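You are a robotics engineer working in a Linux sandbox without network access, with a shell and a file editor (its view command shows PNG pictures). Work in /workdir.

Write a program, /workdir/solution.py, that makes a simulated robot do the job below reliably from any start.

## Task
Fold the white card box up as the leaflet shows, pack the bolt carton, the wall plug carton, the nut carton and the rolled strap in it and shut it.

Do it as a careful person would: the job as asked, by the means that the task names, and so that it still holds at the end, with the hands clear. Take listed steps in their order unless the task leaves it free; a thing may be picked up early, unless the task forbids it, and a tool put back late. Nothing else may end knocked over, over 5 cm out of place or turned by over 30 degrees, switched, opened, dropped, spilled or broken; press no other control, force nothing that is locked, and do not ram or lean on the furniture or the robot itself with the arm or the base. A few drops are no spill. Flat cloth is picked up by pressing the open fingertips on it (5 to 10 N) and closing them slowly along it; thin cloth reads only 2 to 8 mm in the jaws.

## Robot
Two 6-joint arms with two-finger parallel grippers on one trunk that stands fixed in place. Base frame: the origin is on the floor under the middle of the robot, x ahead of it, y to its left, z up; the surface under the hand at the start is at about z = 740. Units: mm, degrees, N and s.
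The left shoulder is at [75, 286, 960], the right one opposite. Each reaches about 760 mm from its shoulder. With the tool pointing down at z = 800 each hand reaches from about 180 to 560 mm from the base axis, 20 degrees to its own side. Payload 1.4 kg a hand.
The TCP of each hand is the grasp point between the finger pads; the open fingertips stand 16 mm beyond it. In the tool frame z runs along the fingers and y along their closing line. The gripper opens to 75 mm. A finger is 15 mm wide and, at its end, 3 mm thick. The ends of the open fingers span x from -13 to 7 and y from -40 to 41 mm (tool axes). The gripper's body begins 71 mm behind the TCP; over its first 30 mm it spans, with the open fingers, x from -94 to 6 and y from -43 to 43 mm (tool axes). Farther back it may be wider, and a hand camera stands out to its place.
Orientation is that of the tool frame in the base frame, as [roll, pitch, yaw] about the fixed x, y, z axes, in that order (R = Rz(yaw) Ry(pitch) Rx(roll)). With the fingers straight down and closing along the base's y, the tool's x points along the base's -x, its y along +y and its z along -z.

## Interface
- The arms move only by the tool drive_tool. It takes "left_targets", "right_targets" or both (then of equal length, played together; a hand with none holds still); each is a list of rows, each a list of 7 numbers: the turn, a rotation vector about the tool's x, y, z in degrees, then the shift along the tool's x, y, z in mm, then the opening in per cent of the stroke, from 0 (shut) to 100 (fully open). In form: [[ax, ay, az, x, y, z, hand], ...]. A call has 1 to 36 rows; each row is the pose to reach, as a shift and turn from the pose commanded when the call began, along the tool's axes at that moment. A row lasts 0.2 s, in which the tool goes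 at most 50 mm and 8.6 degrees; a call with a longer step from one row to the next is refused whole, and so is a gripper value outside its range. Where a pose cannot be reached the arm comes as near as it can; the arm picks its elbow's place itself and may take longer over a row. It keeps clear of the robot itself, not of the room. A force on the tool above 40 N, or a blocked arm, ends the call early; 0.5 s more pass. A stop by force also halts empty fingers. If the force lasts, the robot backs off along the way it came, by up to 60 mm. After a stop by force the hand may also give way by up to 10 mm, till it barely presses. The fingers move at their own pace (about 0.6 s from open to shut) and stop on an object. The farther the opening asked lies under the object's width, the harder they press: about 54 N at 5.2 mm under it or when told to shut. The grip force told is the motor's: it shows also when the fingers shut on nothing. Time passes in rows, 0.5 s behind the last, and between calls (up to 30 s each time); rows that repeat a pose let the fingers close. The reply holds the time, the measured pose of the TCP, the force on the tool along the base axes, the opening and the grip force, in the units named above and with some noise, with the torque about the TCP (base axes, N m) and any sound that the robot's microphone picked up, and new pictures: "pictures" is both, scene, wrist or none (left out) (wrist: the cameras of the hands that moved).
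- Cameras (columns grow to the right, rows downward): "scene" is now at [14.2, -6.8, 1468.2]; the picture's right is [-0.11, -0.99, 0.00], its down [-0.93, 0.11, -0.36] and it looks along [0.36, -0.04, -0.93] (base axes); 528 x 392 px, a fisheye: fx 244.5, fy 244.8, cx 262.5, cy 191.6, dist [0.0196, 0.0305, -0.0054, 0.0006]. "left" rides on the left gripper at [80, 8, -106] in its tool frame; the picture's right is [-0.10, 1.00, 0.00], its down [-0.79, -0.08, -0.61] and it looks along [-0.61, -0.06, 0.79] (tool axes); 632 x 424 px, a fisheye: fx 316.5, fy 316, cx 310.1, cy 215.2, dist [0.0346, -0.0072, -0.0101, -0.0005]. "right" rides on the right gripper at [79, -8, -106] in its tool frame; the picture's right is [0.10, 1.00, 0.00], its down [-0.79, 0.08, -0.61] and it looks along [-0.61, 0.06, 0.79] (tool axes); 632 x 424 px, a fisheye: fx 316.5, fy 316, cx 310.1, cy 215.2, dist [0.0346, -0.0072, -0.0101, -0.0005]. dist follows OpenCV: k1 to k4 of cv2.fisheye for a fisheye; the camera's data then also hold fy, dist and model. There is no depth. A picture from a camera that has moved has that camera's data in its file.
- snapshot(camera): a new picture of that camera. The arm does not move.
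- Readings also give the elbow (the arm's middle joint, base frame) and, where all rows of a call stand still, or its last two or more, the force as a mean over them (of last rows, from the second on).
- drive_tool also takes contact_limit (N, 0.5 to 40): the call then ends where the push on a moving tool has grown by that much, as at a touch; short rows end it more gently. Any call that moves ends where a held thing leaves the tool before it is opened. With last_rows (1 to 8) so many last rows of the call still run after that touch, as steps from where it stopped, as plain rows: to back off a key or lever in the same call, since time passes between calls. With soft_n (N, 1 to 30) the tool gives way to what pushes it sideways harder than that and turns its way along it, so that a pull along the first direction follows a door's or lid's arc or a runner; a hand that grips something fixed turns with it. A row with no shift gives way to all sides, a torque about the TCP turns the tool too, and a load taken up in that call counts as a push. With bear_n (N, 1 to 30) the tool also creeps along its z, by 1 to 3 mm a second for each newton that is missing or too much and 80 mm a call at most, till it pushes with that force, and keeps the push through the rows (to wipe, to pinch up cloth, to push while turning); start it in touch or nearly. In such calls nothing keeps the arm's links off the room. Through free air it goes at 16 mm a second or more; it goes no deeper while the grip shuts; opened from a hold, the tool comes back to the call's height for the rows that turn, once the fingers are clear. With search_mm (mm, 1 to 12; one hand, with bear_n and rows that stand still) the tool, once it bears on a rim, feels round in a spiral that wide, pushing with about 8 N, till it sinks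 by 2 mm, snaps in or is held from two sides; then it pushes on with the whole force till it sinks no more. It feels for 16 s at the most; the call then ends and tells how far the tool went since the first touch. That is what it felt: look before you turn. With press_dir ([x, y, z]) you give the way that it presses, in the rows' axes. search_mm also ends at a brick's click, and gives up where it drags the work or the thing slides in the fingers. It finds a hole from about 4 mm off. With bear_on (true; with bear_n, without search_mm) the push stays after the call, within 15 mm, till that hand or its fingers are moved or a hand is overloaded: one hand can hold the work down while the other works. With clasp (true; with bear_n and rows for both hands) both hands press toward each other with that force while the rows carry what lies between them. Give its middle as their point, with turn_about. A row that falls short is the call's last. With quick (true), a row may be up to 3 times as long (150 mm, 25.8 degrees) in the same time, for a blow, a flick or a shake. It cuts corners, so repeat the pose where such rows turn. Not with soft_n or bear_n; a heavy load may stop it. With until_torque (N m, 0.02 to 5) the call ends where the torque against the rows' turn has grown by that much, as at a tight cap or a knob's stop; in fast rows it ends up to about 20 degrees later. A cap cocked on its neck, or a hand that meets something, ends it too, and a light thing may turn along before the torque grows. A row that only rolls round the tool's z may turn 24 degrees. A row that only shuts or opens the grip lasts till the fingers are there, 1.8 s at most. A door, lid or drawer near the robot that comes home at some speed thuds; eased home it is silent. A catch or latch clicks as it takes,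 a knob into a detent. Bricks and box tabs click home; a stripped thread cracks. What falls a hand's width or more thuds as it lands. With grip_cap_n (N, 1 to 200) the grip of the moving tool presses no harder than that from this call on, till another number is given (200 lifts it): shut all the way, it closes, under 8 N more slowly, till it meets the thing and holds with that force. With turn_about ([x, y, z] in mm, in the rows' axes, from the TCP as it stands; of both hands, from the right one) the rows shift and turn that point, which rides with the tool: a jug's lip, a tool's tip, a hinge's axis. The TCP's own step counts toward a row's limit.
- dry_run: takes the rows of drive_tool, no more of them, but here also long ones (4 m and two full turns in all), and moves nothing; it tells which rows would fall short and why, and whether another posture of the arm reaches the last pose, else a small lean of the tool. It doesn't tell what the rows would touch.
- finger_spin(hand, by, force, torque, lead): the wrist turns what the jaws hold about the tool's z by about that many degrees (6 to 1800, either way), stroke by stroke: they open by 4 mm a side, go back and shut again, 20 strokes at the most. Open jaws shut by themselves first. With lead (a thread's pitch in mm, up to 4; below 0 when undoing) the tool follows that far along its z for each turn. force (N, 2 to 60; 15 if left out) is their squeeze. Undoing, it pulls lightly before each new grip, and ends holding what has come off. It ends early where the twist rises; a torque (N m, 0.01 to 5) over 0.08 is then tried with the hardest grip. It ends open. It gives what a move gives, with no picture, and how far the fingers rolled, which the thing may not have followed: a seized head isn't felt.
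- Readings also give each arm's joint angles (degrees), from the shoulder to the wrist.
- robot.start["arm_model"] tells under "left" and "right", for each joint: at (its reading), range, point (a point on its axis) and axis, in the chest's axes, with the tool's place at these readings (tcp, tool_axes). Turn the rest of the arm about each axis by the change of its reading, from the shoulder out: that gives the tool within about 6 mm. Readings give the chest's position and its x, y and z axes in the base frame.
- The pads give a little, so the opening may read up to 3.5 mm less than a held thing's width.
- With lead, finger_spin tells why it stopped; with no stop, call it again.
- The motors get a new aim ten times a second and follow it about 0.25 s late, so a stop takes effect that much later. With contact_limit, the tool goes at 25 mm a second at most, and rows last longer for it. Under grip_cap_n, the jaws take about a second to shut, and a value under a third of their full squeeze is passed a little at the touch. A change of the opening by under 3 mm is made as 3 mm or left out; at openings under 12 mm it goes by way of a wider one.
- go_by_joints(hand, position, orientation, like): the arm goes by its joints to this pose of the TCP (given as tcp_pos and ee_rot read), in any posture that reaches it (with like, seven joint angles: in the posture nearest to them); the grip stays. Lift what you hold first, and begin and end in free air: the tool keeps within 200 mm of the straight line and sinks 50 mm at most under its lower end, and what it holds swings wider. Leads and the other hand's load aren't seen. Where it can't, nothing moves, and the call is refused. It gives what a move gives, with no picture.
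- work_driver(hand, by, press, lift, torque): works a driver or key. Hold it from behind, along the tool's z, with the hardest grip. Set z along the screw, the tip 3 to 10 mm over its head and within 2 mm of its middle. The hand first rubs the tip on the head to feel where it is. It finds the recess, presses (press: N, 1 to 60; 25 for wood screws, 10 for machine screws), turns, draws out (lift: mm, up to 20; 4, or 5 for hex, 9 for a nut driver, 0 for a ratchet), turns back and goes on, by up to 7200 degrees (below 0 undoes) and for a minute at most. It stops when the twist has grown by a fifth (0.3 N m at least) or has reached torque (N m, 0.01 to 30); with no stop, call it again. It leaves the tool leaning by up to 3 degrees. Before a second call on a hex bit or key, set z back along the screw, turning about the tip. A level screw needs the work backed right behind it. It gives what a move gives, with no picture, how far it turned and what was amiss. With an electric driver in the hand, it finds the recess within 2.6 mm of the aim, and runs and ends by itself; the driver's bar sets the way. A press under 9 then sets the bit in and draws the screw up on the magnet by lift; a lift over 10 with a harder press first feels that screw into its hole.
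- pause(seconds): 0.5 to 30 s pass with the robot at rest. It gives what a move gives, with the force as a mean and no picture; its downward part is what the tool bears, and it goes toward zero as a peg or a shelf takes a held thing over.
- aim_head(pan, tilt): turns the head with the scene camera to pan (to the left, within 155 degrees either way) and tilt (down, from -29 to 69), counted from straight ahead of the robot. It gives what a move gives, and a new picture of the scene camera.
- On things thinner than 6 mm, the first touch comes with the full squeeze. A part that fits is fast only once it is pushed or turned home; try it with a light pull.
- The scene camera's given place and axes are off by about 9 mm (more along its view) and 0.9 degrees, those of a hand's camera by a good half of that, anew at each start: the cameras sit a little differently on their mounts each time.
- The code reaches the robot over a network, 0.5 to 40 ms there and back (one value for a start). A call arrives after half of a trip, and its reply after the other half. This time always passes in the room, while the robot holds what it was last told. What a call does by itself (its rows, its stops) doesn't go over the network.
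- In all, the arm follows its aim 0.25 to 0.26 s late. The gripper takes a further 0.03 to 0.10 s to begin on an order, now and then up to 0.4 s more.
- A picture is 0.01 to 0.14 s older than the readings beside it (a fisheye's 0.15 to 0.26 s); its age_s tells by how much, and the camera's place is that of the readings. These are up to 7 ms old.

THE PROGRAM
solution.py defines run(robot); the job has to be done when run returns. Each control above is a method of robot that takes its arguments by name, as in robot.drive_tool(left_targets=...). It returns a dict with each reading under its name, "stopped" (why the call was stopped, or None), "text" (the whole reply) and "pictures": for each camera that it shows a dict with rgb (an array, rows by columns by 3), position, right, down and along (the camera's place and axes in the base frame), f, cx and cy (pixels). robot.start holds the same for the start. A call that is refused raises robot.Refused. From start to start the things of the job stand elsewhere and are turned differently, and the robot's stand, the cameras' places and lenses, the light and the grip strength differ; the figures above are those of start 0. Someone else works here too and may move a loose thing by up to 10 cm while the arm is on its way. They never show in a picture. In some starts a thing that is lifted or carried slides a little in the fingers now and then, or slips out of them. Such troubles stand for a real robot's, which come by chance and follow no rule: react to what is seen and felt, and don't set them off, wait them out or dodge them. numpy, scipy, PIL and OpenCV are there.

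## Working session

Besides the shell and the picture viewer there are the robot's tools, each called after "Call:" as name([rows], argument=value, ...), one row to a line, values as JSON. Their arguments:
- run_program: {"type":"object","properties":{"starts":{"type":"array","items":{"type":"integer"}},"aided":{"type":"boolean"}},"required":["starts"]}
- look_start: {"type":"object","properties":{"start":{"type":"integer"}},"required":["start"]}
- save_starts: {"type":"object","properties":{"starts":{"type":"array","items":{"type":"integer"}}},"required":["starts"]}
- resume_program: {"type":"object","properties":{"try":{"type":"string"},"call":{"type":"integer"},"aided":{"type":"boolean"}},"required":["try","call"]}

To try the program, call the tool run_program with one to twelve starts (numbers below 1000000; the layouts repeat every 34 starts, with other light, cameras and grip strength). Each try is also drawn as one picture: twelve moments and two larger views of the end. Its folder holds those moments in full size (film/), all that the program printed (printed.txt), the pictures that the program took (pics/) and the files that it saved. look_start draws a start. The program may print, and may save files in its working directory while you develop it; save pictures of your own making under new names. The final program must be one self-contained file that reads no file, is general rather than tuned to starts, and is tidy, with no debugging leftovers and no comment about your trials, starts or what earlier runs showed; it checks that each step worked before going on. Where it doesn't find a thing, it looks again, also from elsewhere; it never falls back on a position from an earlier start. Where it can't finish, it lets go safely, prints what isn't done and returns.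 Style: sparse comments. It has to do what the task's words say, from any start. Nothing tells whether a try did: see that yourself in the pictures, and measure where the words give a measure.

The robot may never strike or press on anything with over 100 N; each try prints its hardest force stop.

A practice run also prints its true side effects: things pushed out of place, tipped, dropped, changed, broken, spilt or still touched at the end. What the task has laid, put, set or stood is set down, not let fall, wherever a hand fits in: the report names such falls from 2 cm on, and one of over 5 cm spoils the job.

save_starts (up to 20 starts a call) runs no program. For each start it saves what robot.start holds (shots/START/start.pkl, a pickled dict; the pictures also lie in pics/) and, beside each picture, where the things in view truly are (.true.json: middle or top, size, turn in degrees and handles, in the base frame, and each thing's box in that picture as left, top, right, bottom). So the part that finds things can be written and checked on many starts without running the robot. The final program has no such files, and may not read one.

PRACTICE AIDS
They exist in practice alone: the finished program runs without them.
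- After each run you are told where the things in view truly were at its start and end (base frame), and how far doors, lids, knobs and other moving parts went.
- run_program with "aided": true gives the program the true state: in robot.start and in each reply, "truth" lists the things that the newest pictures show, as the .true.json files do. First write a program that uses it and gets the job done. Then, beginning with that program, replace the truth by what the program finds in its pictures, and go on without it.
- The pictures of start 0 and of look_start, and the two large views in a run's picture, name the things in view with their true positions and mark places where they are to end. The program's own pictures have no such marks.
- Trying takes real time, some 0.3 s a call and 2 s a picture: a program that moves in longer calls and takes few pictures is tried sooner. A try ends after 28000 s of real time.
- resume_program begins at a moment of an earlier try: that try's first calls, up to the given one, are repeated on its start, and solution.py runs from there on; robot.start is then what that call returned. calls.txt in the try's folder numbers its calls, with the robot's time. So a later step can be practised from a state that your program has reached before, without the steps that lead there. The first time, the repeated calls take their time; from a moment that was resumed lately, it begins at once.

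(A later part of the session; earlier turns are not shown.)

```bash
    note(where(), 'spot', name, view.name, ok and T[:3, 3].round(), ok and t and ('err', T[:3, 3] + 11 * UP - t['centre'], round((yaw_of(T) - t['yaw'] + 90) % 180 - 90), 'tilt', t.get('tilt')))
    return ok
def dev_rows(arm, *a):
    rows = _rows(arm, *a); worst = np.full(5, 999.); other = arm.other.beads(); q = arm.readings; blocks = arm.job.blocks(); held = [b for n, b in zip([0] * (len(blocks) - len(arm.job.items)) + list(arm.job.items), blocks) if not n or 'carry' not in where() and 'pull' not in where()]
    for G, gap in rows[::2] + rows[-1:]:
        q, _ = arm.chain.ik(G, q); balls = arm_beads(arm.chain, q + arm.zero, gap)
        worst = np.minimum(worst, [q[2], bead_gap(balls, other), min((q - arm.chain.lo).min(), (arm.chain.hi - q).min()), plate_gap(balls), block_gap(balls, held)])
    if (worst < [30, 15, 1, 4, 3]).any(): note('  LOW elbow/gap/limit/plate/block', where(), arm.h, worst, q)
    return rows
Job.call, Job.look, Job.spot, Arm.rows = dev_call, dev_look, dev_spot, dev_rows
def save():
    pickle.dump(D.marks, open('state.pkl', 'wb')); pickle.dump((D.log, D.looks), open('log.pkl', 'wb'))
def run(robot):
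    D.out = open('notes.txt', 'w'); first = 0; D.n, D.log, D.looks, D.truth, D.box, D.things, D.shown, D.marks = 0, [], [], {}, None, {}, {}, {}
    names = [s.__name__ for s, _ in STEPS]
    if RESUME:
        D.marks = pickle.load(open(f'/workdir/runs/{RESUME[0]}/state.pkl', 'rb')); first = names.index(RESUME[1])
        D.n, state = D.marks[RESUME[1]]; job = thaw(state, robot); D.marks = {k: v for k, v in D.marks.items() if k in names[:first]}
    else: job = Job(robot)
    for step, _ in STEPS[first:]:
        D.marks[step.__name__] = D.n, freeze(job); note('==', step.__name__, 'clock', job.now['clock'])
        if step.__name__ == UNTIL: break
        try: step(job)
        except Exception as e:
            note('FAILED', repr(e), '' if isinstance(e, Failed) else traceback.format_exc()); print('FAILED in', step.__name__, repr(e)); break
    else: print('all steps done'); note('DONE')
    save()
    if not UNTIL: withdraw(job)
EOF
cat > dev/mk.sh <<'EOF'
#!/bin/sh
# mk.sh [until] [run step] : development build
cd /workdir; cat src/?_*.py dev/hooks.py > solution.py
echo "UNTIL = '$1'" >> solution.py
if [ -n "$2" ]; then r=$(basename runs/$2*); echo "RESUME = ('$r', '$3')" >> solution.py; python3 -c "
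import pickle; print('resume', '$r', pickle.load(open('runs/$r/state.pkl','rb'))['$3'][0])"; else echo "RESUME = None" >> solution.py; fi
python3 -c "import solution"
EOF
cat > dev/fake.py <<'EOF'
"""Kinematic stand-in for the robot: fake.py layouts... ; checks reach and clearances offline."""
import sys,pickle,os,inspect,numpy as np
sys.path.insert(0,'/workdir')
import solution as S
from scipy.spatial.transform import Rotation as Rot
LY=pickle.load(open('/workdir/dev/layouts.pkl','rb'))
class Fake:
    class Refused(Exception): pass
    def __init__(s,n=0):
        s.start=pickle.load(open(f'/workdir/shots/{n}/start.pkl','rb')); s.r=dict(s.start); s.r['text']=''; s.r['pictures']={}; s.r['stopped']=None
        s.ch={h:S.Chain(s.start,h) for h in S.HANDS}; s.q={h:s.ch[h].at for h in S.HANDS}; s.cmd={h:S.read_pose(s.r,h) for h in S.HANDS}
    def drive_tool(s,**k):
        for h in S.HANDS:
            rows=k.get(h+'_targets')
            if not rows: continue
            assert len(rows)<=36,len(rows)
            A=s.cmd[h]
            for w in rows:
                T=A@S.pose(w[3:6],S.rot(w[:3])); s.q[h],e=s.ch[h].ik(T,s.q[h])
            s.cmd[h]=T; s.r=dict(s.r); g=w[6]*.75; at=S.where()
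            s.r[h+'_opening']=9 if 2<g<7 else g+6 if 'carry' in at and round(g) in (30,34,42) else g
            s.r[h+'_tcp_pos']=T[:3,3]; s.r[h+'_ee_rot']=Rot.from_matrix(T[:3,:3]).as_euler('xyz',degrees=True); s.r[h+'_joint angles']=np.insert(s.q[h],2,0)
        return s.r
    def __getattr__(s,n): return lambda **k:s.r
def after(name,effect):
    f=getattr(S,name)
    def dev_g(job,*a,**k):
        r=f(job,*a,**k); effect(job,*a); return r
    setattr(S,name,dev_g)
def put(job,**k):
    for n,v in k.items(): job.belief[n.replace('_',' ')]=v
after('lift_side',lambda j,a,s,*_: put(j,**{'near_side' if s<0 else 'far_side':24}))
after('bend_side',lambda j,a,s,*_: put(j,**{'near_side' if s<0 else 'far_side':84}))
after('fold_ear',lambda j,a,s,t,side,ear: put(j,**{ear:88}))
after('lift_front',lambda j,*_: put(j,wall=15)); after('crease_top',lambda j,*_: put(j,top=55,wall=13))
after('press_tabs',lambda j,*_: setattr(j,'clicks',j.clicks+2))
after('fold_wing',lambda j,a,s,w,*_: put(j,**{w:85})); after('bend_flap',lambda j,*_: put(j,back=32,lid=25,flap=56)); after('close_lid',lambda j,*_: put(j,lid=90,flap=88))
S.Job.look=lambda *a,**k:None; S.Job.view=lambda *a:None; S.Belief.fit_fingers=lambda *a:None; S.Job.spot=lambda *a:True
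S.Job.fit=lambda job,prior,views,unknown:(0 if unknown else 1,1,prior); S.take_stock=lambda job:None
def survey(job):
    t=LY[N]; b=t['white card box']; job.belief['box']=[*b['centre'][:2],b['yaw']]
    for a in job.arms: job.park(a)
    job.edge=t['edge'] or 210; job.board=S.pose([*t['fittings board']['centre'][:2],752],S.rz(t['fittings board']['yaw']))
    for k in S.ITEMS: job.items[k]=S.pose([*t[k]['centre'][:2],752],S.rz(t[k]['yaw']))
S.STEPS[0]=(survey,''); S.RESUME=None; S.UNTIL=''; S.save=lambda:None
if __name__=='__main__':
    for N in map(int,sys.argv[1:]):
        os.makedirs(f'/tmp/fk/{N}',exist_ok=True); os.chdir(f'/tmp/fk/{N}'); print('layout',N,LY[N]['edge'],end=': ')
        S.run(Fake(N)); print(''.join(l for l in open('notes.txt') if '==' not in l and 'DONE' not in l),end='',flush=True)
EOF
sh dev/mk.sh && time python3 dev/fake.py 0
```

```text
layout 0 310.0: all steps done
[106]   LOW elbow/gap/limit/plate/block roll_front<roll<fold_front right [ 63.3  58.1  46.3  -1.9 249.5] [ 68.6  52.2  66.   41.7 128.4  62.7]
[107]   LOW elbow/gap/limit/plate/block travel<rolled<fold_front right [ 66.   58.1  46.   -1.9 249.5] [48.  39.4 75.1 42.  80.3 39.6]
[137]   LOW elbow/gap/limit/plate/block travel<approach<fold_wing left [ 69.2 150.7   0.   66.  279. ] [ 85.  -32.6 134.3  68.  121.  -35.6]
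[146]   LOW elbow/gap/limit/plate/block travel<approach<fold_wing left [ 83.4 187.    0.4  66.  297.1] [-45.2  11.2  98.1  72.6  57.9  12.1]
[198]   LOW elbow/gap/limit/plate/block pull<carry<pack right [ 63.  509.2  54.1  66.   -1.8] [  6.   34.1 109.9  12.3  89.   -1.7]
[213]   LOW elbow/gap/limit/plate/block steer<shut right [101.6 276.7  58.2  56.3  -1.8] [ 53.1  40.8 101.6   9.  111.5  32.7]
[214]   LOW elbow/gap/limit/plate/block grip<let_go<shut right [101.6 276.7  66.5  56.3  -1.8] [ 53.1  40.8 101.6   9.  111.5  32.7]
[215]   LOW elbow/gap/limit/plate/block lift<let_go<shut right [ 97.6 262.5  66.2  59.1  -0.6] [ 53.1  32.5  97.6  19.3 111.8  32.7]
real	0m14.415s
user	0m14.142s
sys	0m0.476s
```

```bash
cd /workdir && wc -l src/* dev/hooks.py dev/mk.sh dev/fake.py && cat src/a_base.py src/b_model.py
```

```text
  149 src/a_base.py
  131 src/b_model.py
  175 src/c_arm.py
  385 src/d_sight.py
  202 src/e_job.py
  725 src/f_steps.py
   81 dev/hooks.py
    7 dev/mk.sh
   49 dev/fake.py
 1904 total
import itertools
import re

import numpy as np
import cv2
from scipy.ndimage import grey_dilation, map_coordinates
from scipy.spatial.distance import cdist
from scipy.spatial.transform import Rotation as Rot

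HANDS = ('left', 'right')
DOWN = np.diag([-1.0, 1.0, -1.0])
ACROSS, ALONG, UP = np.eye(3)


class Failed(Exception):
    """A step could not be done."""


class Stopped(Failed):
    """A move ended early."""


def unit(v):
    v = np.asarray(v, float)
    return v / np.linalg.norm(v)


def rot(v):
    """Rotation matrix of a rotation vector in degrees."""
    return cv2.Rodrigues(np.radians(np.asarray(v, float)))[0]


def rotvec(R):
    return Rot.from_matrix(R[:3, :3]).as_rotvec(degrees=True)


def rx(a):
    return rot([a, 0, 0])


def rz(a):
    return rot([0, 0, a])


def pose(p=(0, 0, 0), R=np.eye(3)):
    T = np.eye(4)
    T[:3, :3], T[:3, 3] = R, p
    return T


def inv(T):
    return pose(-T[:3, :3].T @ T[:3, 3], T[:3, :3].T)


def apply(T, p):
    return np.asarray(p, float) @ T[:3, :3].T + T[:3, 3]


def turn(point, axis, angle):
    R = rot(np.asarray(axis, float) * angle)
    return pose(point - R @ point, R)


def blend(A, B, t):
    return pose(A[:3, 3] + t * (B[:3, 3] - A[:3, 3]), A[:3, :3] @ rot(t * rotvec(A[:3, :3].T @ B[:3, :3])))


def yaw_of(T):
    return azimuth(T[:, 0])


def azimuth(v):
    return np.degrees(np.arctan2(v[1], v[0]))


def read_pose(r, h):
    return pose(r[h + '_tcp_pos'], Rot.from_euler('xyz', r[h + '_ee_rot'], degrees=True).as_matrix())


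class Chain:
    """Kinematics of one arm in the base frame."""

    def __init__(self, start, h):
        m = start['arm_model'][h]
        k = [i for i, r in enumerate(m['range']) if r[1] > r[0]]
        self.k = k
        chest = np.round(np.array(start['chest position']) / 10) * 10
        self.at = np.array(m['at'])[k]
        self.lo, self.hi = np.array(m['range'])[k].T
        self.point = np.array(m['point'])[k] + chest
        self.axis = np.array([unit(a) for a in np.array(m['axis'])[k]])
        self.tool = pose(m['tcp'] + chest, Rot.from_matrix(np.array(m['tool_axes']).T).as_matrix())

    def fk(self, q):
        T, pts, axes = np.eye(4), [], []
        for p, a, d in zip(self.point, self.axis, q - self.at):
            pts.append(apply(T, p))
            axes.append(T[:3, :3] @ a)
            T = T @ turn(p, a, d)
        return T @ self.tool, np.array(pts), np.array(axes)

    def ik(self, goal, q, steps=40):
        q = np.array(q, float)
        for _ in range(steps):
            T, pts, axes = self.fk(q)
            e = np.r_[goal[:3, 3] - T[:3, 3], 3 * rotvec(goal[:3, :3] @ T[:3, :3].T)]
            if np.abs(e).max() < 0.05:
                break
            J = np.vstack([np.radians(np.cross(axes, T[:3, 3] - pts)).T, 3 * axes.T])
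            dq = np.linalg.solve(J.T @ J + 0.01 * np.eye(6), J.T @ e)
            q = np.clip(q + dq * min(1, 25 / np.abs(dq).max()), self.lo, self.hi)
        return q, np.linalg.norm(e)


class Camera:
    """Fisheye camera; T is its pose in whatever frame the points are given in."""

    def __init__(self, pic):
        self.rgb = pic.get('rgb')
        self.f = np.array([pic['f'], pic.get('fy', pic['f'])])
        self.c = np.array([pic['cx'], pic['cy']])
        self.k = np.array(pic.get('dist', [0, 0, 0, 0]), float)
        R = np.array([pic['right'], pic['down'], pic['along']], float).T
        self.T = pose(pic['position'], Rot.from_matrix(R).as_matrix())

    def warp(self, t):
        t2 = t * t
        return t * (1 + t2 * (self.k[0] + t2 * (self.k[1] + t2 * (self.k[2] + t2 * self.k[3]))))

    def pixel(self, q):
        r = np.hypot(q[..., 0], q[..., 1]) + 1e-9
        t = np.minimum(np.arctan2(r, q[..., 2]), 1.5)
        return q[..., :2] * (self.warp(t) / r)[..., None] * self.f + self.c

    def project(self, p, T=None):
        return self.pixel(apply(inv(self.T if T is None else T), p))

    def ray(self, uv):
        d = (np.asarray(uv, float) - self.c) / self.f
        td = np.linalg.norm(d, axis=-1) + 1e-9
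        t = td.copy()
        for _ in range(8):
            t = t * td / self.warp(t)
        return np.concatenate([d * (np.sin(t) / td)[..., None], np.cos(t)[..., None]], -1)

    def on_plane(self, uv, z, T=None):
        T = self.T if T is None else T
        d = self.ray(uv) @ T[:3, :3].T
        return T[:3, 3] + d * ((z - T[2, 3]) / d[..., 2])[..., None]


# The blank, in its own frame: origin under the middle of the floor, x across, y toward the lid.
CARD = 3.0


def mirrored(half):
    return half + [(-x, y) for x, y in half[::-1]]


def make_panels():
    """name: (parent, point on the crease, crease axis, outline)"""
    p = {'floor': (None, (0, 0), (1, 0), mirrored([(101.5, -76.5), (101.5, 76.5)])),
         'wall': ('floor', (0, -76.6), (-1, 0), mirrored([(98, -129.6), (98, -76.6)])),
         'top': ('wall', (0, -129.6), (-1, 0), mirrored([(98, -136.3), (98, -129.6)])),
         'inner': ('top', (0, -136.3), (-1, 0), mirrored([(40, -187.5), (41, -190), (73, -190), (74, -187.5),
                                                          (96, -187.5), (98, -136.3)])),
         'back': ('floor', (0, 76.6), (1, 0), mirrored([(98, 76.6), (98, 129.9)])),
         'lid': ('back', (0, 129.9), (1, 0), mirrored([(97, 129.9), (97, 273)])),
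         'flap': ('lid', (0, 273), (1, 0), mirrored([(93, 273), (81, 318)]))}
    for s, end in ((-1, 'near'), (1, 'far')):
        def shape(points, t=1):
            points = [(s * x, t * y) for x, y in points]
            return points[::s * t]
        p[end + ' side'] = ('floor', (s * 101.5, 0), (0, -s),
                            shape([(101.5, -74), (154.5, -74), (154.5, 74), (101.5, 74)]))
        for t, which in ((-1, 'front'), (1, 'back')):
            p[f'{end} {which} ear'] = (end + ' side', (0, t * 73.2), (t, 0),
                                       shape([(104, 73.2), (153, 73.2), (153, 113), (143, 132), (104, 132)], t))
        p[end + ' wing'] = ('lid', (s * 97, 0), (0, -s),
                            shape([(97, 135), (110, 139), (122, 150), (133, 166), (142, 186), (142, 249), (97, 266)]))
    return {k: (parent, np.r_[at, CARD / 2], np.r_[axis, 0.0], np.array(outline, float))
            for k, (parent, at, axis, outline) in p.items()}


PANELS = make_panels()


def unfold(frame, angles):
    """Pose of each panel: it takes points of the flat blank to where they now are."""
    poses = {}
    for name, (parent, at, axis, _) in PANELS.items():
        poses[name] = frame if parent is None else poses[parent] @ turn(at, axis, angles.get(name, 0))
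    return poses


def outline_distance(outline, p):
    """Distance of plane points from a polygon, negative inside."""
    a, d = outline, np.roll(outline, -1, 0) - outline
    w = p[:, None] - a
    t = np.clip((w * d).sum(2) / (d * d).sum(1), 0, 1)
    gap = np.linalg.norm(w - t[..., None] * d, axis=2).min(1)
    spans = (w[..., 1] >= 0) != (w[..., 1] >= d[:, 1])
    beyond = (w[..., 0] * d[:, 1] - w[..., 1] * d[:, 0]) * d[:, 1] < 0
    return np.where((spans & beyond).sum(1) % 2, -gap, gap)


def beads(capsules):
    """Rows of x, y, z, radius along capsules."""
    return np.vstack([np.c_[np.linspace(a, b, n), np.linspace(*np.broadcast_to(r, 2), n)]
                      for a, b, r in capsules for n in [int(np.linalg.norm(np.subtract(b, a)) / np.min(r) / 0.8) + 2]])


def hand_beads(opening):
    parts = [((x, -32, z), (x, 32, z), 12) for x in (-84, -64, -44, -24, -5) for z in (-82, -93)]
    parts += [((-44, 0, -110), (-44, 0, -150), 31), ((-10, 0, -112), (75, 0, -122), 11), ((88, -6, -118), (88, 6, -118), 20)]
    for s in (-1, 1):
        for z, back in ((14, -5), (8, -10), (1, -15), (-7, -20), (-16, -25), (-26, -32), (-37, -42), (-48, -55), (-60, -80)):
            r = 1.5 + 0.125 * (16 - z)
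            y = s * (opening / 2 + r)
            parts.append(((7 - r, y, z), (back + r, y, z), r))
    return beads(parts)


def arm_beads(chain, q, opening):
    """Spheres that fill the arm and the hand, in the base frame."""
    T, p, axis = chain.fk(q)
    along = rot(13.7 * axis[2]) @ unit(p[3] - p[2])
    knee = p[3] - 195 * along
    arm = beads([(p[0], p[1], 45), (p[1], p[2], 34), (p[2], knee, 46), (knee, p[3], 28), (p[2], p[3], 28),
                 (p[3] - 6 * axis[3], p[3] + 6 * axis[3], 35), (p[3], p[4], 30), (p[4] - 45 * axis[4], p[4] + 35 * axis[4], 35)])
    hand = hand_beads(opening)
    return np.vstack([arm, np.c_[apply(T, hand[:, :3]), hand[:, 3]]])


def bead_gap(a, b):
    return (cdist(a[:, :3], b[:, :3]) - a[:, 3:] - b[:, 3]).min()


def plate_gap(balls):
    """Clearance from the plate that carries the arms."""
    b = balls[balls[:, 3] < 40]
    return (np.hypot(np.maximum(b[:, 0] - 160, 0), np.maximum(b[:, 2] - 860, 0)) - b[:, 3]).min()


def block_gap(balls, blocks):
    """Least clearance from things on the bench, each given by its outline and its top."""
    return min([(np.hypot(np.maximum(outline_distance(outline, balls[:, :2]), 0), np.maximum(balls[:, 2] - top, 0))
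                 - balls[:, 3]).min() for outline, top in blocks], default=999)


def card_gaps(balls, poses):
    """Least clearance between the spheres and each panel."""
    gaps = {}
    for name, T in poses.items():
        p = apply(inv(T), balls[:, :3])
        side = np.maximum(outline_distance(PANELS[name][3], p[:, :2]), 0)
        gaps[name] = (np.hypot(side, np.maximum(np.abs(p[:, 2] - CARD / 2) - CARD / 2, 0)) - balls[:, 3]).min()
    return gaps


def touching(poses, name, point, R, opening=0, tip=(0, 0, 16)):
    """Tool pose with the tip at a panel's point, backed off its outer face until the hand just touches it."""
    hand, out = hand_beads(opening), -poses[name][:3, 2]
    T = pose(apply(poses[name], point) + 70 * out - R @ tip, R)
    for _ in range(12):
        T[:3, 3] -= out * card_gaps(np.c_[apply(T, hand[:, :3]), hand[:, 3]], {name: poses[name]})[name]
    return T


def rectangle(length, width):
    return np.array([(1, -1, 0), (1, 1, 0), (-1, 1, 0), (-1, -1, 0)]) * [length / 2, width / 2, 0]


ITEM_HEIGHT, BOARD_HEIGHT = 22, 12
BOARD = rectangle(190, 280)
# name: (outline, width in the jaws, place on the box's floor)
ITEMS = {'bolt carton': (rectangle(112, 36), 36, (-28, -26)),
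         'wall plug carton': (rectangle(75, 40), 40, (-52, 30)),
         'nut carton': (rectangle(55, 40), 40, (22, 30)),
         'rolled strap': (np.array([rz(a) @ [24, 0, 0] for a in range(0, 360, 20)]), 48, (60, -24))}
```

```bash
cd /workdir && cat src/c_arm.py src/d_sight.py
```

```text
TIP = np.array([0.0, 0.0, 16.0])
STROKE = 75.0
SOFT = np.array([0.19, 0.19, 0.19, 2.3, 3.0, 5.7])  # give of the motors, degrees per N m
FLEX = np.array([0.1, 0.08, 0.05, 0.6, 0.6, 0.8])  # give beyond the motors, which no reading shows
DRAG = np.array([0.1, 0.38, 0.33, 0.5, 0.5, 0.4])  # lag from friction, degrees
PLAY = np.array([0.11, 0.08, 0.03, 0.1, 0.1, 0.12])


def aim(lean, heading, camera):
    """Tool axes: leaning from straight down toward heading, with the camera's side toward the azimuth `camera`."""
    return rot(rz(heading) @ [0, -lean, 0]) @ rz(camera - 180) @ DOWN


def place(p, R, point=TIP):
    """Tool pose that puts its `point` at p."""
    return pose(np.asarray(p, float) - R @ point, R)


class Arm:
    """One arm. Poses given to it are true ones; `zero` holds the errors of its joint readings."""

    def __init__(self, job, h):
        self.job, self.h = job, h
        self.chain = Chain(job.now, h)
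        self.zero = np.zeros(6)
        self.opening = min(STROKE, job.now[h + '_opening'])
        self.point, self.adrift, self.recovering = TIP, False, False
        self.resync()
        self.seen_at = self.aimed

    def resync(self):
        self.cmd, self.push, self.drag = read_pose(self.job.now, self.h), np.zeros(3), np.zeros(6)
        self.aimed = self.joints

    def set_zero(self, zero):
        self.aimed, self.zero = self.aimed + zero - self.zero, zero

    @property
    def other(self):
        return self.job.arms[self.h == 'left']

    @property
    def busy(self):
        return self.push.any() or self.gap > self.opening + 2

    @property
    def readings(self):
        return np.array(self.job.now[self.h + '_joint angles'])[self.chain.k]

    @property
    def joints(self):
        return self.readings + self.sag(self.readings, self.push, self.point)[0]

    @property
    def tool(self):
        return self.chain.fk(self.joints)[0]

    @property
    def goal(self):
        return self.chain.fk(self.aimed)[0]

    @property
    def force(self):
        return np.array(self.job.now[self.h + '_wrist_force'])

    @property
    def gap(self):
        return self.job.now[self.h + '_opening']

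    def beads(self):
        return arm_beads(self.chain, self.joints, self.gap)

    def sag(self, q, push, point):
        """How far the joints lie from their readings, and the torque that the push takes."""
        T, pts, axes = self.chain.fk(q)
        weight = np.cross(axes, apply(T, [-20, 0, -110]) - pts)[:, 2] * -0.008
        torque = np.cross(axes, apply(T, point) - pts) @ push / 1000
        return self.zero + FLEX * (weight - torque) - PLAY * self.drag / DRAG, torque

    def solve(self, T):
        """Joint angles for a pose, or None."""
        x, y = T[:2, 3] - self.chain.point[0, :2]
        swing = np.degrees(np.arctan2(y, x)) * np.sign(self.chain.axis[0, 2])
        for roll in (0, 80, -80):
            q, miss = self.chain.ik(T, [swing, 40, 90, 40, 90, roll], 60)
            if miss < 0.5:
                return q

    def rows(self, path, openings, forces, point, step):
        """Commands that lead through the poses, allowing for the joints' give and friction."""
        rows, q, drag = [], self.aimed, self.drag
        was = self.goal, self.opening, self.push
        for now in zip(path, openings, forces):
            D = inv(was[0]) @ now[0]
            n = int(max(np.linalg.norm(D[:3, 3]) / step, np.linalg.norm(rotvec(D)) / 7)) + 1
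            for t in np.arange(1, n + 1) / n:
                T, gap, F = blend(was[0], now[0], t), was[1] + t * (now[1] - was[1]), was[2] + t * (now[2] - was[2])
                before, (q, miss) = q, self.chain.ik(T, q)
                if miss > 6:
                    self.drag = drag
                    raise Failed(f'the {self.h} arm cannot reach {T[:3, 3].round()}')
                self.drag = np.clip(self.drag + 4 * (q - before), -DRAG, DRAG)
                sag, torque = self.sag(q, F, point)
                command = np.clip(q - sag + SOFT * torque + self.drag, self.chain.lo, self.chain.hi)
                rows.append((self.chain.fk(command)[0], gap))
            was = now
        self.aimed = q
        return rows

    def move(self, path, opening=None, force=(0, 0, 0), point=TIP, step=35, still=0, carrying=False):
        """Drives through the poses, leaning on the joints so as to push with `force` at `point` there."""
        path = path if isinstance(path, list) else [path]
        if np.ndim(opening) == 0 and opening is not None:
            self.opening = opening
        openings = np.broadcast_to(self.opening if opening is None else opening, len(path))
        forces = np.broadcast_to(np.asarray(force, float), (len(path), 3))
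        rows = self.rows(path, openings, forces, point, step)
        self.push, self.point = forces[-1], point
        self.send(rows + rows[-1:] * still, carrying)

    def play(self, plan, **options):
        """Moves through rows of pose, opening and force."""
        poses, openings, forces = zip(*plan)
        self.move(list(poses), openings, forces, **{'step': 14, **options})

    def grip(self, opening, still=3):
        self.move(self.goal, opening, self.push, self.point, still=still)

    def lift(self, height):
        """Eases off and rises."""
        self.move([self.goal, pose(height * UP) @ self.goal], point=self.point, step=25, still=1)

    def send(self, rows, carrying=False):
        """Plays commanded poses. A stop lets both arms go slack, so the other one is set to work again."""
        while rows:
            part, last = [], self.cmd
            for G, gap in rows:
                D = inv(last) @ G
                n = int(max(np.linalg.norm(D[:3, 3]) / 48, np.linalg.norm(rotvec(D)) / 8.3)) + 1
                part += [(blend(last, G, (i + 1) / n), gap) for i in range(n)]
                last = G
            part, rows = part[:36], part[36:]
            targets = [[*rotvec(E), *E[:3, 3], float(np.clip(100 * gap / STROKE, 0, 100))]
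                       for G, gap in part for E in [inv(self.cmd) @ G]]
            reply = self.job.call('drive_tool', **{self.h + '_targets': targets})
            self.cmd, self.opening = part[-1]
            if reply['stopped'] or 'out of reach' in reply['text']:
                self.cmd, self.adrift = read_pose(reply, self.h), True
            if reply['stopped']:
                other = self.other
                held, other.cmd, other.adrift = other.cmd, read_pose(reply, other.h), True
                if other.busy and not self.recovering:
                    other.recovering = True
                    try:
                        other.send([(held, other.opening)] * 2)
                    finally:
                        other.recovering = False
                row = re.search(r'row (\d+)', reply['stopped'])
                if carrying or 'held thing' not in reply['stopped'] or not row:
                    self.resync()
                    raise Stopped(f"the {self.h} arm was {reply['stopped']}")
                rows = part[int(row[1]) - 1:] + rows

    def anchor(self):
        """After a stop the commanded pose is only roughly known; this sets it anew."""
        if self.adrift:
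            self.adrift = False
            angles = Rot.from_matrix(self.cmd[:3, :3]).as_euler('xyz', degrees=True)
            try:
                self.job.call('go_by_joints', hand=self.h, position=self.cmd[:3, 3].tolist(), orientation=angles.tolist(),
                              like=list(self.job.now[self.h + '_joint angles']))
            except self.job.robot.Refused:
                self.adrift = True


NAMES = list(PANELS)
SLOTS = [np.array([(s * 38, -72), (s * 38, -67), (s * 74, -67), (s * 74, -72)][::s], float) for s in (1, -1)]
CORNER = np.array([-170, -200])


def label_map():
    """Which panel each square millimetre of the flat blank belongs to, -1 for none."""
    labels = np.full((530, 341), -1, np.int32)
    for k, name in enumerate(NAMES):
        cv2.fillPoly(labels, [np.int32((PANELS[name][3] - CORNER) * 16)], k, shift=4)
    return labels


LABELS = label_map()


def label_at(p):
    i = np.clip(np.nan_to_num(p[..., :2] - CORNER).round(), 0, [340, 529]).astype(int)
    return LABELS[i[..., 1], i[..., 0]]


def make_edges(length=16):
    """Short pieces of the blank's cut edges and creases."""
    rows = []
    for k, name in enumerate(NAMES):
        parent, at, axis, outline = PANELS[name]
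        for ring in [outline] + SLOTS * (parent is None):
            for a, b in zip(ring, np.roll(ring, -1, 0)):
                size = np.linalg.norm(b - a)
                if size < 9:
                    continue
                t, n = (b - a) / size, int(np.ceil(size / length))
                out = np.array([t[1], -t[0]])
                for s in (np.arange(n) + 0.5) / n:
                    p = a + t * (1.5 + s * (size - 3))
                    other = label_at(p + 1.6 * out) if ring is outline else -1
                    if other < 0 or NAMES[other] == parent:
                        rows.append([k, other >= 0, *p, CARD / 2, *(t * (size - 3) / n / 2), 0, *out, 0])
    rows = np.array(rows)
    return rows[:, 0].astype(int), rows[:, 1] > 0, rows[:, 2:5], rows[:, 5:8], rows[:, 8:]


EDGE_PANEL, EDGE_CREASE, EDGE_AT, EDGE_HALF, EDGE_OUT = make_edges()


def carried_by(name):
    return [name] + [n for k in NAMES if PANELS[k][0] == name for n in carried_by(k)]


EDGE_ON = {name: np.isin(EDGE_PANEL, [NAMES.index(n) for n in carried_by(name)]) for name in NAMES}


def first_card(eye, points, poses):
    """Distance from the eye to the first panel along the rays to the points."""
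    rays = points - eye
    rays /= np.linalg.norm(rays, axis=1)[:, None]
    nearest = np.full(len(points), np.inf)
    for k, T in enumerate(poses):
        e, d = (eye - T[:3, 3]) @ T[:3, :3], rays @ T[:3, :3]
        t = (CARD / 2 - e[2]) / (d[:, 2] + 1e-9)
        hit = (t > 0) & (t < nearest) & (label_at(e + t[:, None] * d) == k)
        nearest[hit] = t[hit]
    return nearest


def sample(image, uv, outside):
    return map_coordinates(image, [uv[..., 1], uv[..., 0]], order=1, cval=outside)


RIM = 1.09
FAINT = 0.045
NEUTRAL = 0.35
# Logarithms of red over green and of blue over green, counted from white.
COLOURS = {'card': (0, 0), 'board': (-0.22, -0.1), 'wood': (0.2, -0.38), 'chipboard': (0.36, -0.85),
           'bolt carton': (-0.38, 0.45), 'wall plug carton': (0.15, -1.2), 'nut carton': (0.85, -0.12),
           'rolled strap': (0.68, -1.0)}


class View(Camera):
    """A picture made ready for finding the card's edges in it."""

    def __init__(self, pic, arm):
        super().__init__(pic)
        self.arm, self.name, self.read = arm, arm.h if arm else 'scene', self.T
        self.grey = cv2.GaussianBlur(self.rgb[..., 2].astype(np.float32), (0, 0), 0.7) + 12
        level = np.log(cv2.GaussianBlur(self.rgb.astype(np.float32), (0, 0), 0.8) + 6)
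        self.hue, self.warmth = level[..., [0, 2]] - level[..., 1:2], level[..., 0] - level[..., 2]
        if arm:
            self.on_tool, self.bare = inv(read_pose(arm.job.now, arm.h)) @ self.T, arm.joints - arm.zero

    def mask(self, balls):
        """Notes where the robot hides the view."""
        hidden = np.zeros(self.grey.shape, np.uint8)
        q = apply(inv(self.T), balls[:, :3])
        far = np.linalg.norm(q, axis=1)
        keep = (far > np.maximum(1.1 * balls[:, 3], 60)) & (q[:, 2] > 0.15 * far)
        for (u, v), r in zip(self.pixel(q[keep]), np.arcsin(balls[keep, 3] / far[keep]) * self.f[0]):
            cv2.circle(hidden, (int(u), int(v)), int(1.1 * r + 2), 1, -1)
        rgb = self.rgb.astype(int)
        dark = (rgb.max(2) < 0.42 * np.percentile(rgb.max(2), 92)) & (rgb[..., 0] < 1.3 * rgb[..., 2] + 6)
        dark = cv2.dilate(cv2.morphologyEx(dark.astype(np.uint8), cv2.MORPH_OPEN, np.ones((7, 7))), np.ones((5, 5)))
        near = cv2.dilate(hidden, np.ones((31, 31)))
        v, u = np.indices(hidden.shape)
        rim = np.hypot(u - self.c[0], v - self.c[1]) > RIM * self.f[0]
        self.hidden = (hidden | (dark & near) | rim).astype(np.float32)

    def edges(self, frame, angles, among):
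        """The pieces of edge that should show: index, place, pixel, half length and normal in pixels, and
        whether the card should be the brighter side."""
        poses = np.array(list(unfold(frame, angles).values()))
        bend = np.array([angles.get(n, 0) for n in NAMES])[EDGE_PANEL]
        i = np.flatnonzero(among & (~EDGE_CREASE | (bend > 40)))
        R, eye, crease = poses[EDGE_PANEL[i], :3, :3], self.T[:3, 3], EDGE_CREASE[i]
        p, half, out = (np.einsum('nij,nj->ni', R, x[i]) for x in (EDGE_AT, EDGE_HALF, EDGE_OUT))
        p += poses[EDGE_PANEL[i], :3, 3]
        sight = eye - p
        far = np.linalg.norm(sight, axis=1)
        across = np.cross(half, sight)
        across *= (np.sign((across * out).sum(1)) / (np.linalg.norm(across, axis=1) + 1e-9))[:, None]
        open_beyond = np.isinf(first_card(eye, p + across * (3 + far / 150)[:, None], poses))
        facing = (R[:, :, 2] * sight).sum(1) / far
        p = p + CARD / 2 * np.where(crease[:, None], across, R[:, :, 2] * np.sign(facing)[:, None])
        clear = first_card(eye, p, poses) > far - 5
        uv = self.project(p)
        t = self.project(p + half) - uv
        size = np.linalg.norm(t, axis=1)
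        normal = t[:, ::-1] * [1, -1] / (size[:, None] + 1e-9)
        normal *= np.sign(((self.project(p + across) - uv) * normal).sum(1))[:, None]
        sure = open_beyond | ((out * sight).sum(1) > 0.25 * far)
        ok = clear & (open_beyond | ~crease) & (size > 0.8) & (sample(self.hidden, uv, 1) < 0.5)
        return [x[ok] for x in (i, p, uv, t, normal, sure)]

    def contrast(self, uv, t, normal, sure, reach):
        """Offsets along the normals and the step in brightness at each; NaN where it is hidden."""
        s = np.arange(-reach - 1, reach + 1.01, 0.5)
        q = uv[:, None, None] + s[:, None, None] * normal[:, None, None] + np.linspace(-1, 1, 7)[:, None] * t[:, None, None]
        level, warmth = (sample(image, q, 1).mean(2) for image in (self.grey, self.warmth))
        step = (level[:, :-4] - level[:, 4:]) / np.maximum(level[:, :-4], level[:, 4:])
        step = np.where(sure[:, None], np.maximum(step + 0.6 * (warmth[:, 4:] - warmth[:, :-4]), -0.35 * step), np.abs(step))
        hidden = sample(self.hidden, q[:, :, ::3], 1).max(2) > 0.1
        return s[2:-2], np.where(hidden[:, :-4] | hidden[:, 4:], np.nan, step)

    def support(self, t, sure, step):
        """What each step in brightness tells for an edge there, or against it."""
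        worth = np.minimum(np.linalg.norm(t, axis=1) / 5, 1) * np.where(sure, 1, 0.4)
        return np.nan_to_num(np.clip(step / np.where(sure, 0.28, 0.18)[:, None], 0, 1) - NEUTRAL) * worth[:, None]

    def whitest(self):
        """Hue of the palest things in view."""
        blue, usable = self.rgb[..., 2], (self.hidden == 0) & (self.rgb.max(2) < 250)
        return np.median(self.hue[usable & (blue >= np.percentile(blue[usable], 95))], 0)

    def likeness(self, name):
        """1 where the picture has that thing's colour, -1 where it has another, 0 where it is hidden."""
        gaps = {k: np.linalg.norm(self.hue - self.white - np.float32(c), axis=2) for k, c in COLOURS.items()}
        own = gaps.pop(name)
        like = np.clip((np.min(list(gaps.values()), 0) - own) / 0.12, -1, 1)
        like[self.rgb.max(2) < (0.4 if name == 'card' else 0.12) * np.percentile(self.rgb.max(2), 95)] = -1
        if name in ITEMS:
            like = cv2.morphologyEx(like, cv2.MORPH_CLOSE, np.ones((7, 7) if self.arm else (3, 3)))
        return (like * (1 - self.hidden)).astype(np.float32)

    def match(self, like, shape, at, reach, cell, yaws, rim):
        """Best place for a shape (sets of points, each a convex piece) on the level plane through `at`:
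        gives its score, from -1 to 1, and its pose."""
        eye = self.T[:3, 3]
        z = at[2] + min(ITEM_HEIGHT, np.median(np.vstack(shape)[:, 2]))

        def shadow(p):
            return (eye + (p - eye) * (z - eye[2]) / np.minimum(p[:, 2:] - eye[2], -20) - at)[:, :2] / cell
        shadows = [[shadow(apply(pose(at, rz(yaw)), piece)) for piece in shape] for yaw in yaws]
        m, n = int(max(np.abs(np.vstack(s)).max() for s in shadows) + rim / cell) + 2, int(reach / cell)
        x, y = np.meshgrid(*[np.arange(-m - n, m + n + 1) * cell] * 2)
        flat = sample(like, self.project(np.stack([at[0] + x, at[1] + y, z + 0 * x], -1)), 0)
        best = -1, None
        for yaw, pieces in zip(yaws, shadows):
            inside = np.zeros((2 * m + 1,) * 2, np.float32)
            for piece in pieces:
                cv2.fillConvexPoly(inside, cv2.convexHull(np.int32((piece + m) * 16)), 1, shift=4)
            around = cv2.dilate(inside, cv2.getStructuringElement(cv2.MORPH_ELLIPSE, (2 * int(rim / cell) + 1,) * 2)) - inside
            scores = cv2.matchTemplate(flat, (inside / inside.sum() - around / around.sum()) / 2, cv2.TM_CCORR)
            _, score, _, (i, j) = cv2.minMaxLoc(scores)
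            if score > best[0]:
                best = score, pose(at + [(i - n) * cell, (j - n) * cell, 0], rz(yaw))
        return best

    def find(self, name, shape, at, reach, cell, yaws, rim):
        """A coarse match, then a fine one."""
        like = self.likeness(name)
        _, T = self.match(like, shape, np.asarray(at, float), reach, cell, yaws, rim)
        near = yaw_of(T) + np.linspace(-1, 1, 9) * (yaws[1] - yaws[0]) if len(yaws) > 1 else yaws
        return self.match(like, shape, T[:3, 3], 8 * cell, cell / 2.5, near, rim)

    def share(self, name, points):
        """How much of what shows at the points has that thing's colour."""
        like = sample(self.likeness(name), self.project(points), 0)
        return (like > 0).sum() / max((like != 0).sum(), 1)

    def fingertip(self, guess):
        """Pixel of the dark fingertip's end near the guess, or None."""
        u, v = np.int32(guess) - [24, 26]
        window = cv2.resize(self.rgb[v:v + 56, u:u + 48].max(2).astype(np.float32), None, fx=4, fy=4,
                            interpolation=cv2.INTER_CUBIC)
        dark, light = np.percentile(window, [5, 60])
        _, labels, stats, _ = cv2.connectedComponentsWithStats((window < (dark + light) / 2).astype(np.uint8))
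        if light < 2.5 * dark or len(stats) < 2:
            return None
        k = 1 + stats[1:, 4].argmax()
        top = stats[k, 1]
        columns = np.flatnonzero(labels[min(top + 12, 223)] == k)
        if top > 4 and 27 <= len(columns) <= 40:
            return np.array([u + columns.mean() / 4 - 0.375, v + top / 4 - 0.5])


SLACK = np.array([0.1, 0.13, 0.16, 0.4, 0.4, 0.4])
PIVOT = np.array([0, -78.0, 0])


class Belief:
    """Where the box is, how it is folded, and how far off the arms' readings and the cameras' mounts are."""

    def __init__(self):
        spreads = {'box': [1, 1, 1], 'tilt': [0.05], 'bench': [3], 'scene mount': [5, 5, 7, 0.7, 0.7, 0.7]}
        for h in HANDS:
            spreads.update({h + ' zero': [1, 1, 1, 1.8, 1.8, 2.5], h + ' slack': SLACK,
                            h + ' mount': [3, 3, 4, 0.4, 0.4, 0.4]})
        spreads.update({name: [0.3] for name in NAMES[1:]})
        ends = np.cumsum([len(s) for s in spreads.values()])
        self.index = {k: np.arange(e - len(s), e) for (k, s), e in zip(spreads.items(), ends)}
        self.x = np.zeros(ends[-1])
        self.P = np.diag(np.concatenate(list(spreads.values())) ** 2.0)
        self['bench'] = 740

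    def __getitem__(self, key):
        x = self.x[self.index[key]]
        return x if len(x) > 1 else x[0]

    def __setitem__(self, key, value):
        self.x[self.index[key]] = value

    def copy(self):
        twin = Belief()
        twin.x, twin.P = self.x.copy(), self.P.copy()
        return twin

    def reset(self, key, value, spread):
        i = self.index[key]
        self.x[i], self.P[i], self.P[:, i] = value, 0, 0
        self.P[i, i] = np.square(spread)

    def loosen(self, key, spread, keep=1.0):
        i = self.index[key]
        self.x[i] *= keep
        self.P[i] *= keep
        self.P[:, i] *= keep
        self.P[i, i] += np.square(spread)

    @property
    def footing(self):
        x, y, yaw = self['box']
        return pose([x, y, self['bench']], rz(yaw))

    @property
    def frame(self):
        return self.footing @ turn(PIVOT, ACROSS, self['tilt'])

    @property
    def angles(self):
        return {name: self[name] for name in NAMES[1:]}

    def aim_view(self, view):
        """Puts the view's camera where it is believed to be. Gives the motions that its unknowns stand for."""
        T, moves, h = view.read, [], view.name
        if view.arm:
            tool, pts, axes = view.arm.chain.fk(view.bare + self[h + ' zero'] + self[h + ' slack'])
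            T = tool @ view.on_tool
            moves = [(i, p, a) for k in (' zero', ' slack') for i, p, a in zip(self.index[h + k], pts, axes)]
        view.T = T = T @ pose(self[h + ' mount'][:3], rot(self[h + ' mount'][3:]))
        return moves + list(zip(self.index[h + ' mount'], [None] * 3 + [T[:3, 3]] * 3, [*T[:3, :3].T] * 2))

    def slopes(self, view, moves, p, normal, i=None):
        """How far each point moves along its normal in the picture with each unknown."""
        uv = view.project(p)
        g = np.stack([((view.project(p + 0.1 * e) - uv) * normal).sum(1) * 10 for e in np.eye(3)], 1)

        def slope(at, axis):
            return g @ axis if at is None else np.radians((np.cross(axis, p - at) * g).sum(1))
        J = np.zeros((len(p), len(self.x)))
        for k, at, axis in moves:
            J[:, k] = -slope(at, axis)
        if i is not None:
            F = self.footing
            J[:, self.index['box']] = np.c_[g[:, :2], slope(F[:3, 3], UP)]
            J[:, self.index['tilt'][0]] = slope(apply(F, PIVOT), F[:3, 0])
            J[:, self.index['bench']] = g[:, 2:]
            for name, T in list(unfold(self.frame, self.angles).items())[1:]:
                _, at, axis, _ = PANELS[name]
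                J[:, self.index[name][0]] = EDGE_ON[name][i] * slope(apply(T, at), T[:3, :3] @ axis)
        return J

    def fit_fingers(self, view):
        """Learns where a hand's camera sits from the tips of its open fingers."""
        for side in (-1, 1):
            moves = self.aim_view(view)[-6:]
            mount = self[view.name + ' mount']
            p = apply(view.T @ inv(view.on_tool @ pose(mount[:3], rot(mount[3:]))), [[6.5, side * 40, 16]] * 2)
            guess = view.project(p[0])
            seen = view.fingertip(guess)
            if seen is not None:
                J = self.slopes(view, moves, p, np.eye(2))
                weight = np.linalg.inv(J @ self.P @ J.T + 0.8 * np.eye(2))
                if (seen - guess) @ weight @ (seen - guess) < 16:
                    gain = self.P @ J.T @ weight
                    self.x, self.P = self.x + gain @ (seen - guess), self.P - gain @ J @ self.P

    def measure(self, views, among, reach):
        """For all pieces of edge in view: slopes, offsets, steps in brightness, support and distance."""
        parts = []
        for view in views:
            moves = self.aim_view(view)
            i, p, uv, t, normal, sure = view.edges(self.frame, self.angles, among)
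            s, step = view.contrast(uv, t, normal, sure, reach)
            parts.append((self.slopes(view, moves, p, normal, i), np.nan_to_num(step), view.support(t, sure, step),
                          np.linalg.norm(p - view.T[:3, 3], axis=1)))
        return s, *(np.concatenate(x) for x in zip(*parts))

    def fit(self, views, among=EDGE_ON['floor']):
        """Fits the model's edges to the pictures: a random search first, then least squares.
        Gives the support found and the share of the edges that showed."""
        x0, weight, random = self.x.copy(), np.linalg.inv(self.P), np.random.default_rng(0)
        P, reach = self.P, np.inf
        while reach > 9:
            J = self.measure(views, among, 1)[1]
            if len(J) < 6:
                self.x = x0
                return 0.0, 0.0
            reach = int(np.clip(3 * np.percentile(np.sqrt(((J @ P) * J).sum(1)), 85), 4, min(90, reach / 2)))
            s, J, _, support, _ = self.measure(views, among, reach)
            best, widths = np.zeros((1, len(x0))), np.maximum(reach / np.array([4, 8, 14]), 1.2)
            for width in widths:
                d = np.arange(-int(3 * width), int(3 * width) + 1)[None] / 2
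                table = grey_dilation(support, structure=-0.35 * (d / width) ** 2)
                table[:, [0, -1]] = 0
                draws = random.normal(size=(2400, len(x0))) @ np.linalg.cholesky(P).T
                dx = np.vstack([best, np.resize(best, draws.shape) + draws * random.uniform(0.3, 1.3, (2400, 1))])
                k = np.clip((dx @ J.T - s[0]) * 2 + 0.5, 0, len(s) - 1).astype(int)
                off = self.x - x0 + dx
                score = table[np.arange(len(J)), k].sum(1) - 0.5 * ((off @ weight) * off).sum(1) * 0.35
                best, P = dx[np.argsort(-score)[:12]], self.narrowed(weight, J, width)
            self.x, P = self.x + best[0], self.narrowed(weight, J, 1.5 * widths[-1])
        for reach in (5, 3, 2.5):
            s, J, step, support, far = self.measure(views, among, np.ceil(reach))
            peak = (step >= np.roll(step, 1, 1)) & (step >= np.roll(step, -1, 1)) & (step > FAINT)
            peak[:, [0, -1]] = False
            k = (peak * np.sqrt(np.clip(step, 0, 0.5)) * np.maximum(0, 1 - 0.6 * (s / reach) ** 2)).argmax(1)
            n = np.flatnonzero(k > 0)
            a, b, c = (step[n, k[n] + d] for d in (-1, 0, 1))
            J, miss = J[n], s[k[n]] + 0.25 * (a - c) / (a - 2 * b + c - 1e-9)
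            noise = np.hypot(reach / 4, 200 / far[n]) * np.clip(0.15 / b, 1, 2)
            dx = np.zeros(len(x0))
            for soft in (9, 3, 1.5, 1):
                w = 1 / (noise ** 2 + (miss - J @ dx) ** 2 / soft)
                P = np.linalg.inv(weight + (J.T * w) @ J)
                dx = P @ (J.T @ (w * miss) - weight @ (self.x - x0))
            self.x = self.x + dx
        self.P = (P + P.T) / 2
        total, share = self.judge(views, among)
        return total - 0.17 * (self.x - x0) @ weight @ (self.x - x0), share

    @staticmethod
    def narrowed(weight, J, width):
        P = np.linalg.inv(weight + J.T @ J * 4 / (len(J) * width ** 2))
        return (P + P.T) / 2

    def judge(self, views, among):
        total, most = 0.0, 1e-9
        for view in views:
            self.aim_view(view)
            _, _, uv, t, normal, sure = view.edges(self.frame, self.angles, among)
            step = view.contrast(uv, t, normal, sure, 1.5)[1]
            total += view.support(t, sure, step).max(1).sum()
            most += view.support(t, sure, step * 0 + 1).max(1).sum()
        return total, total / most
```

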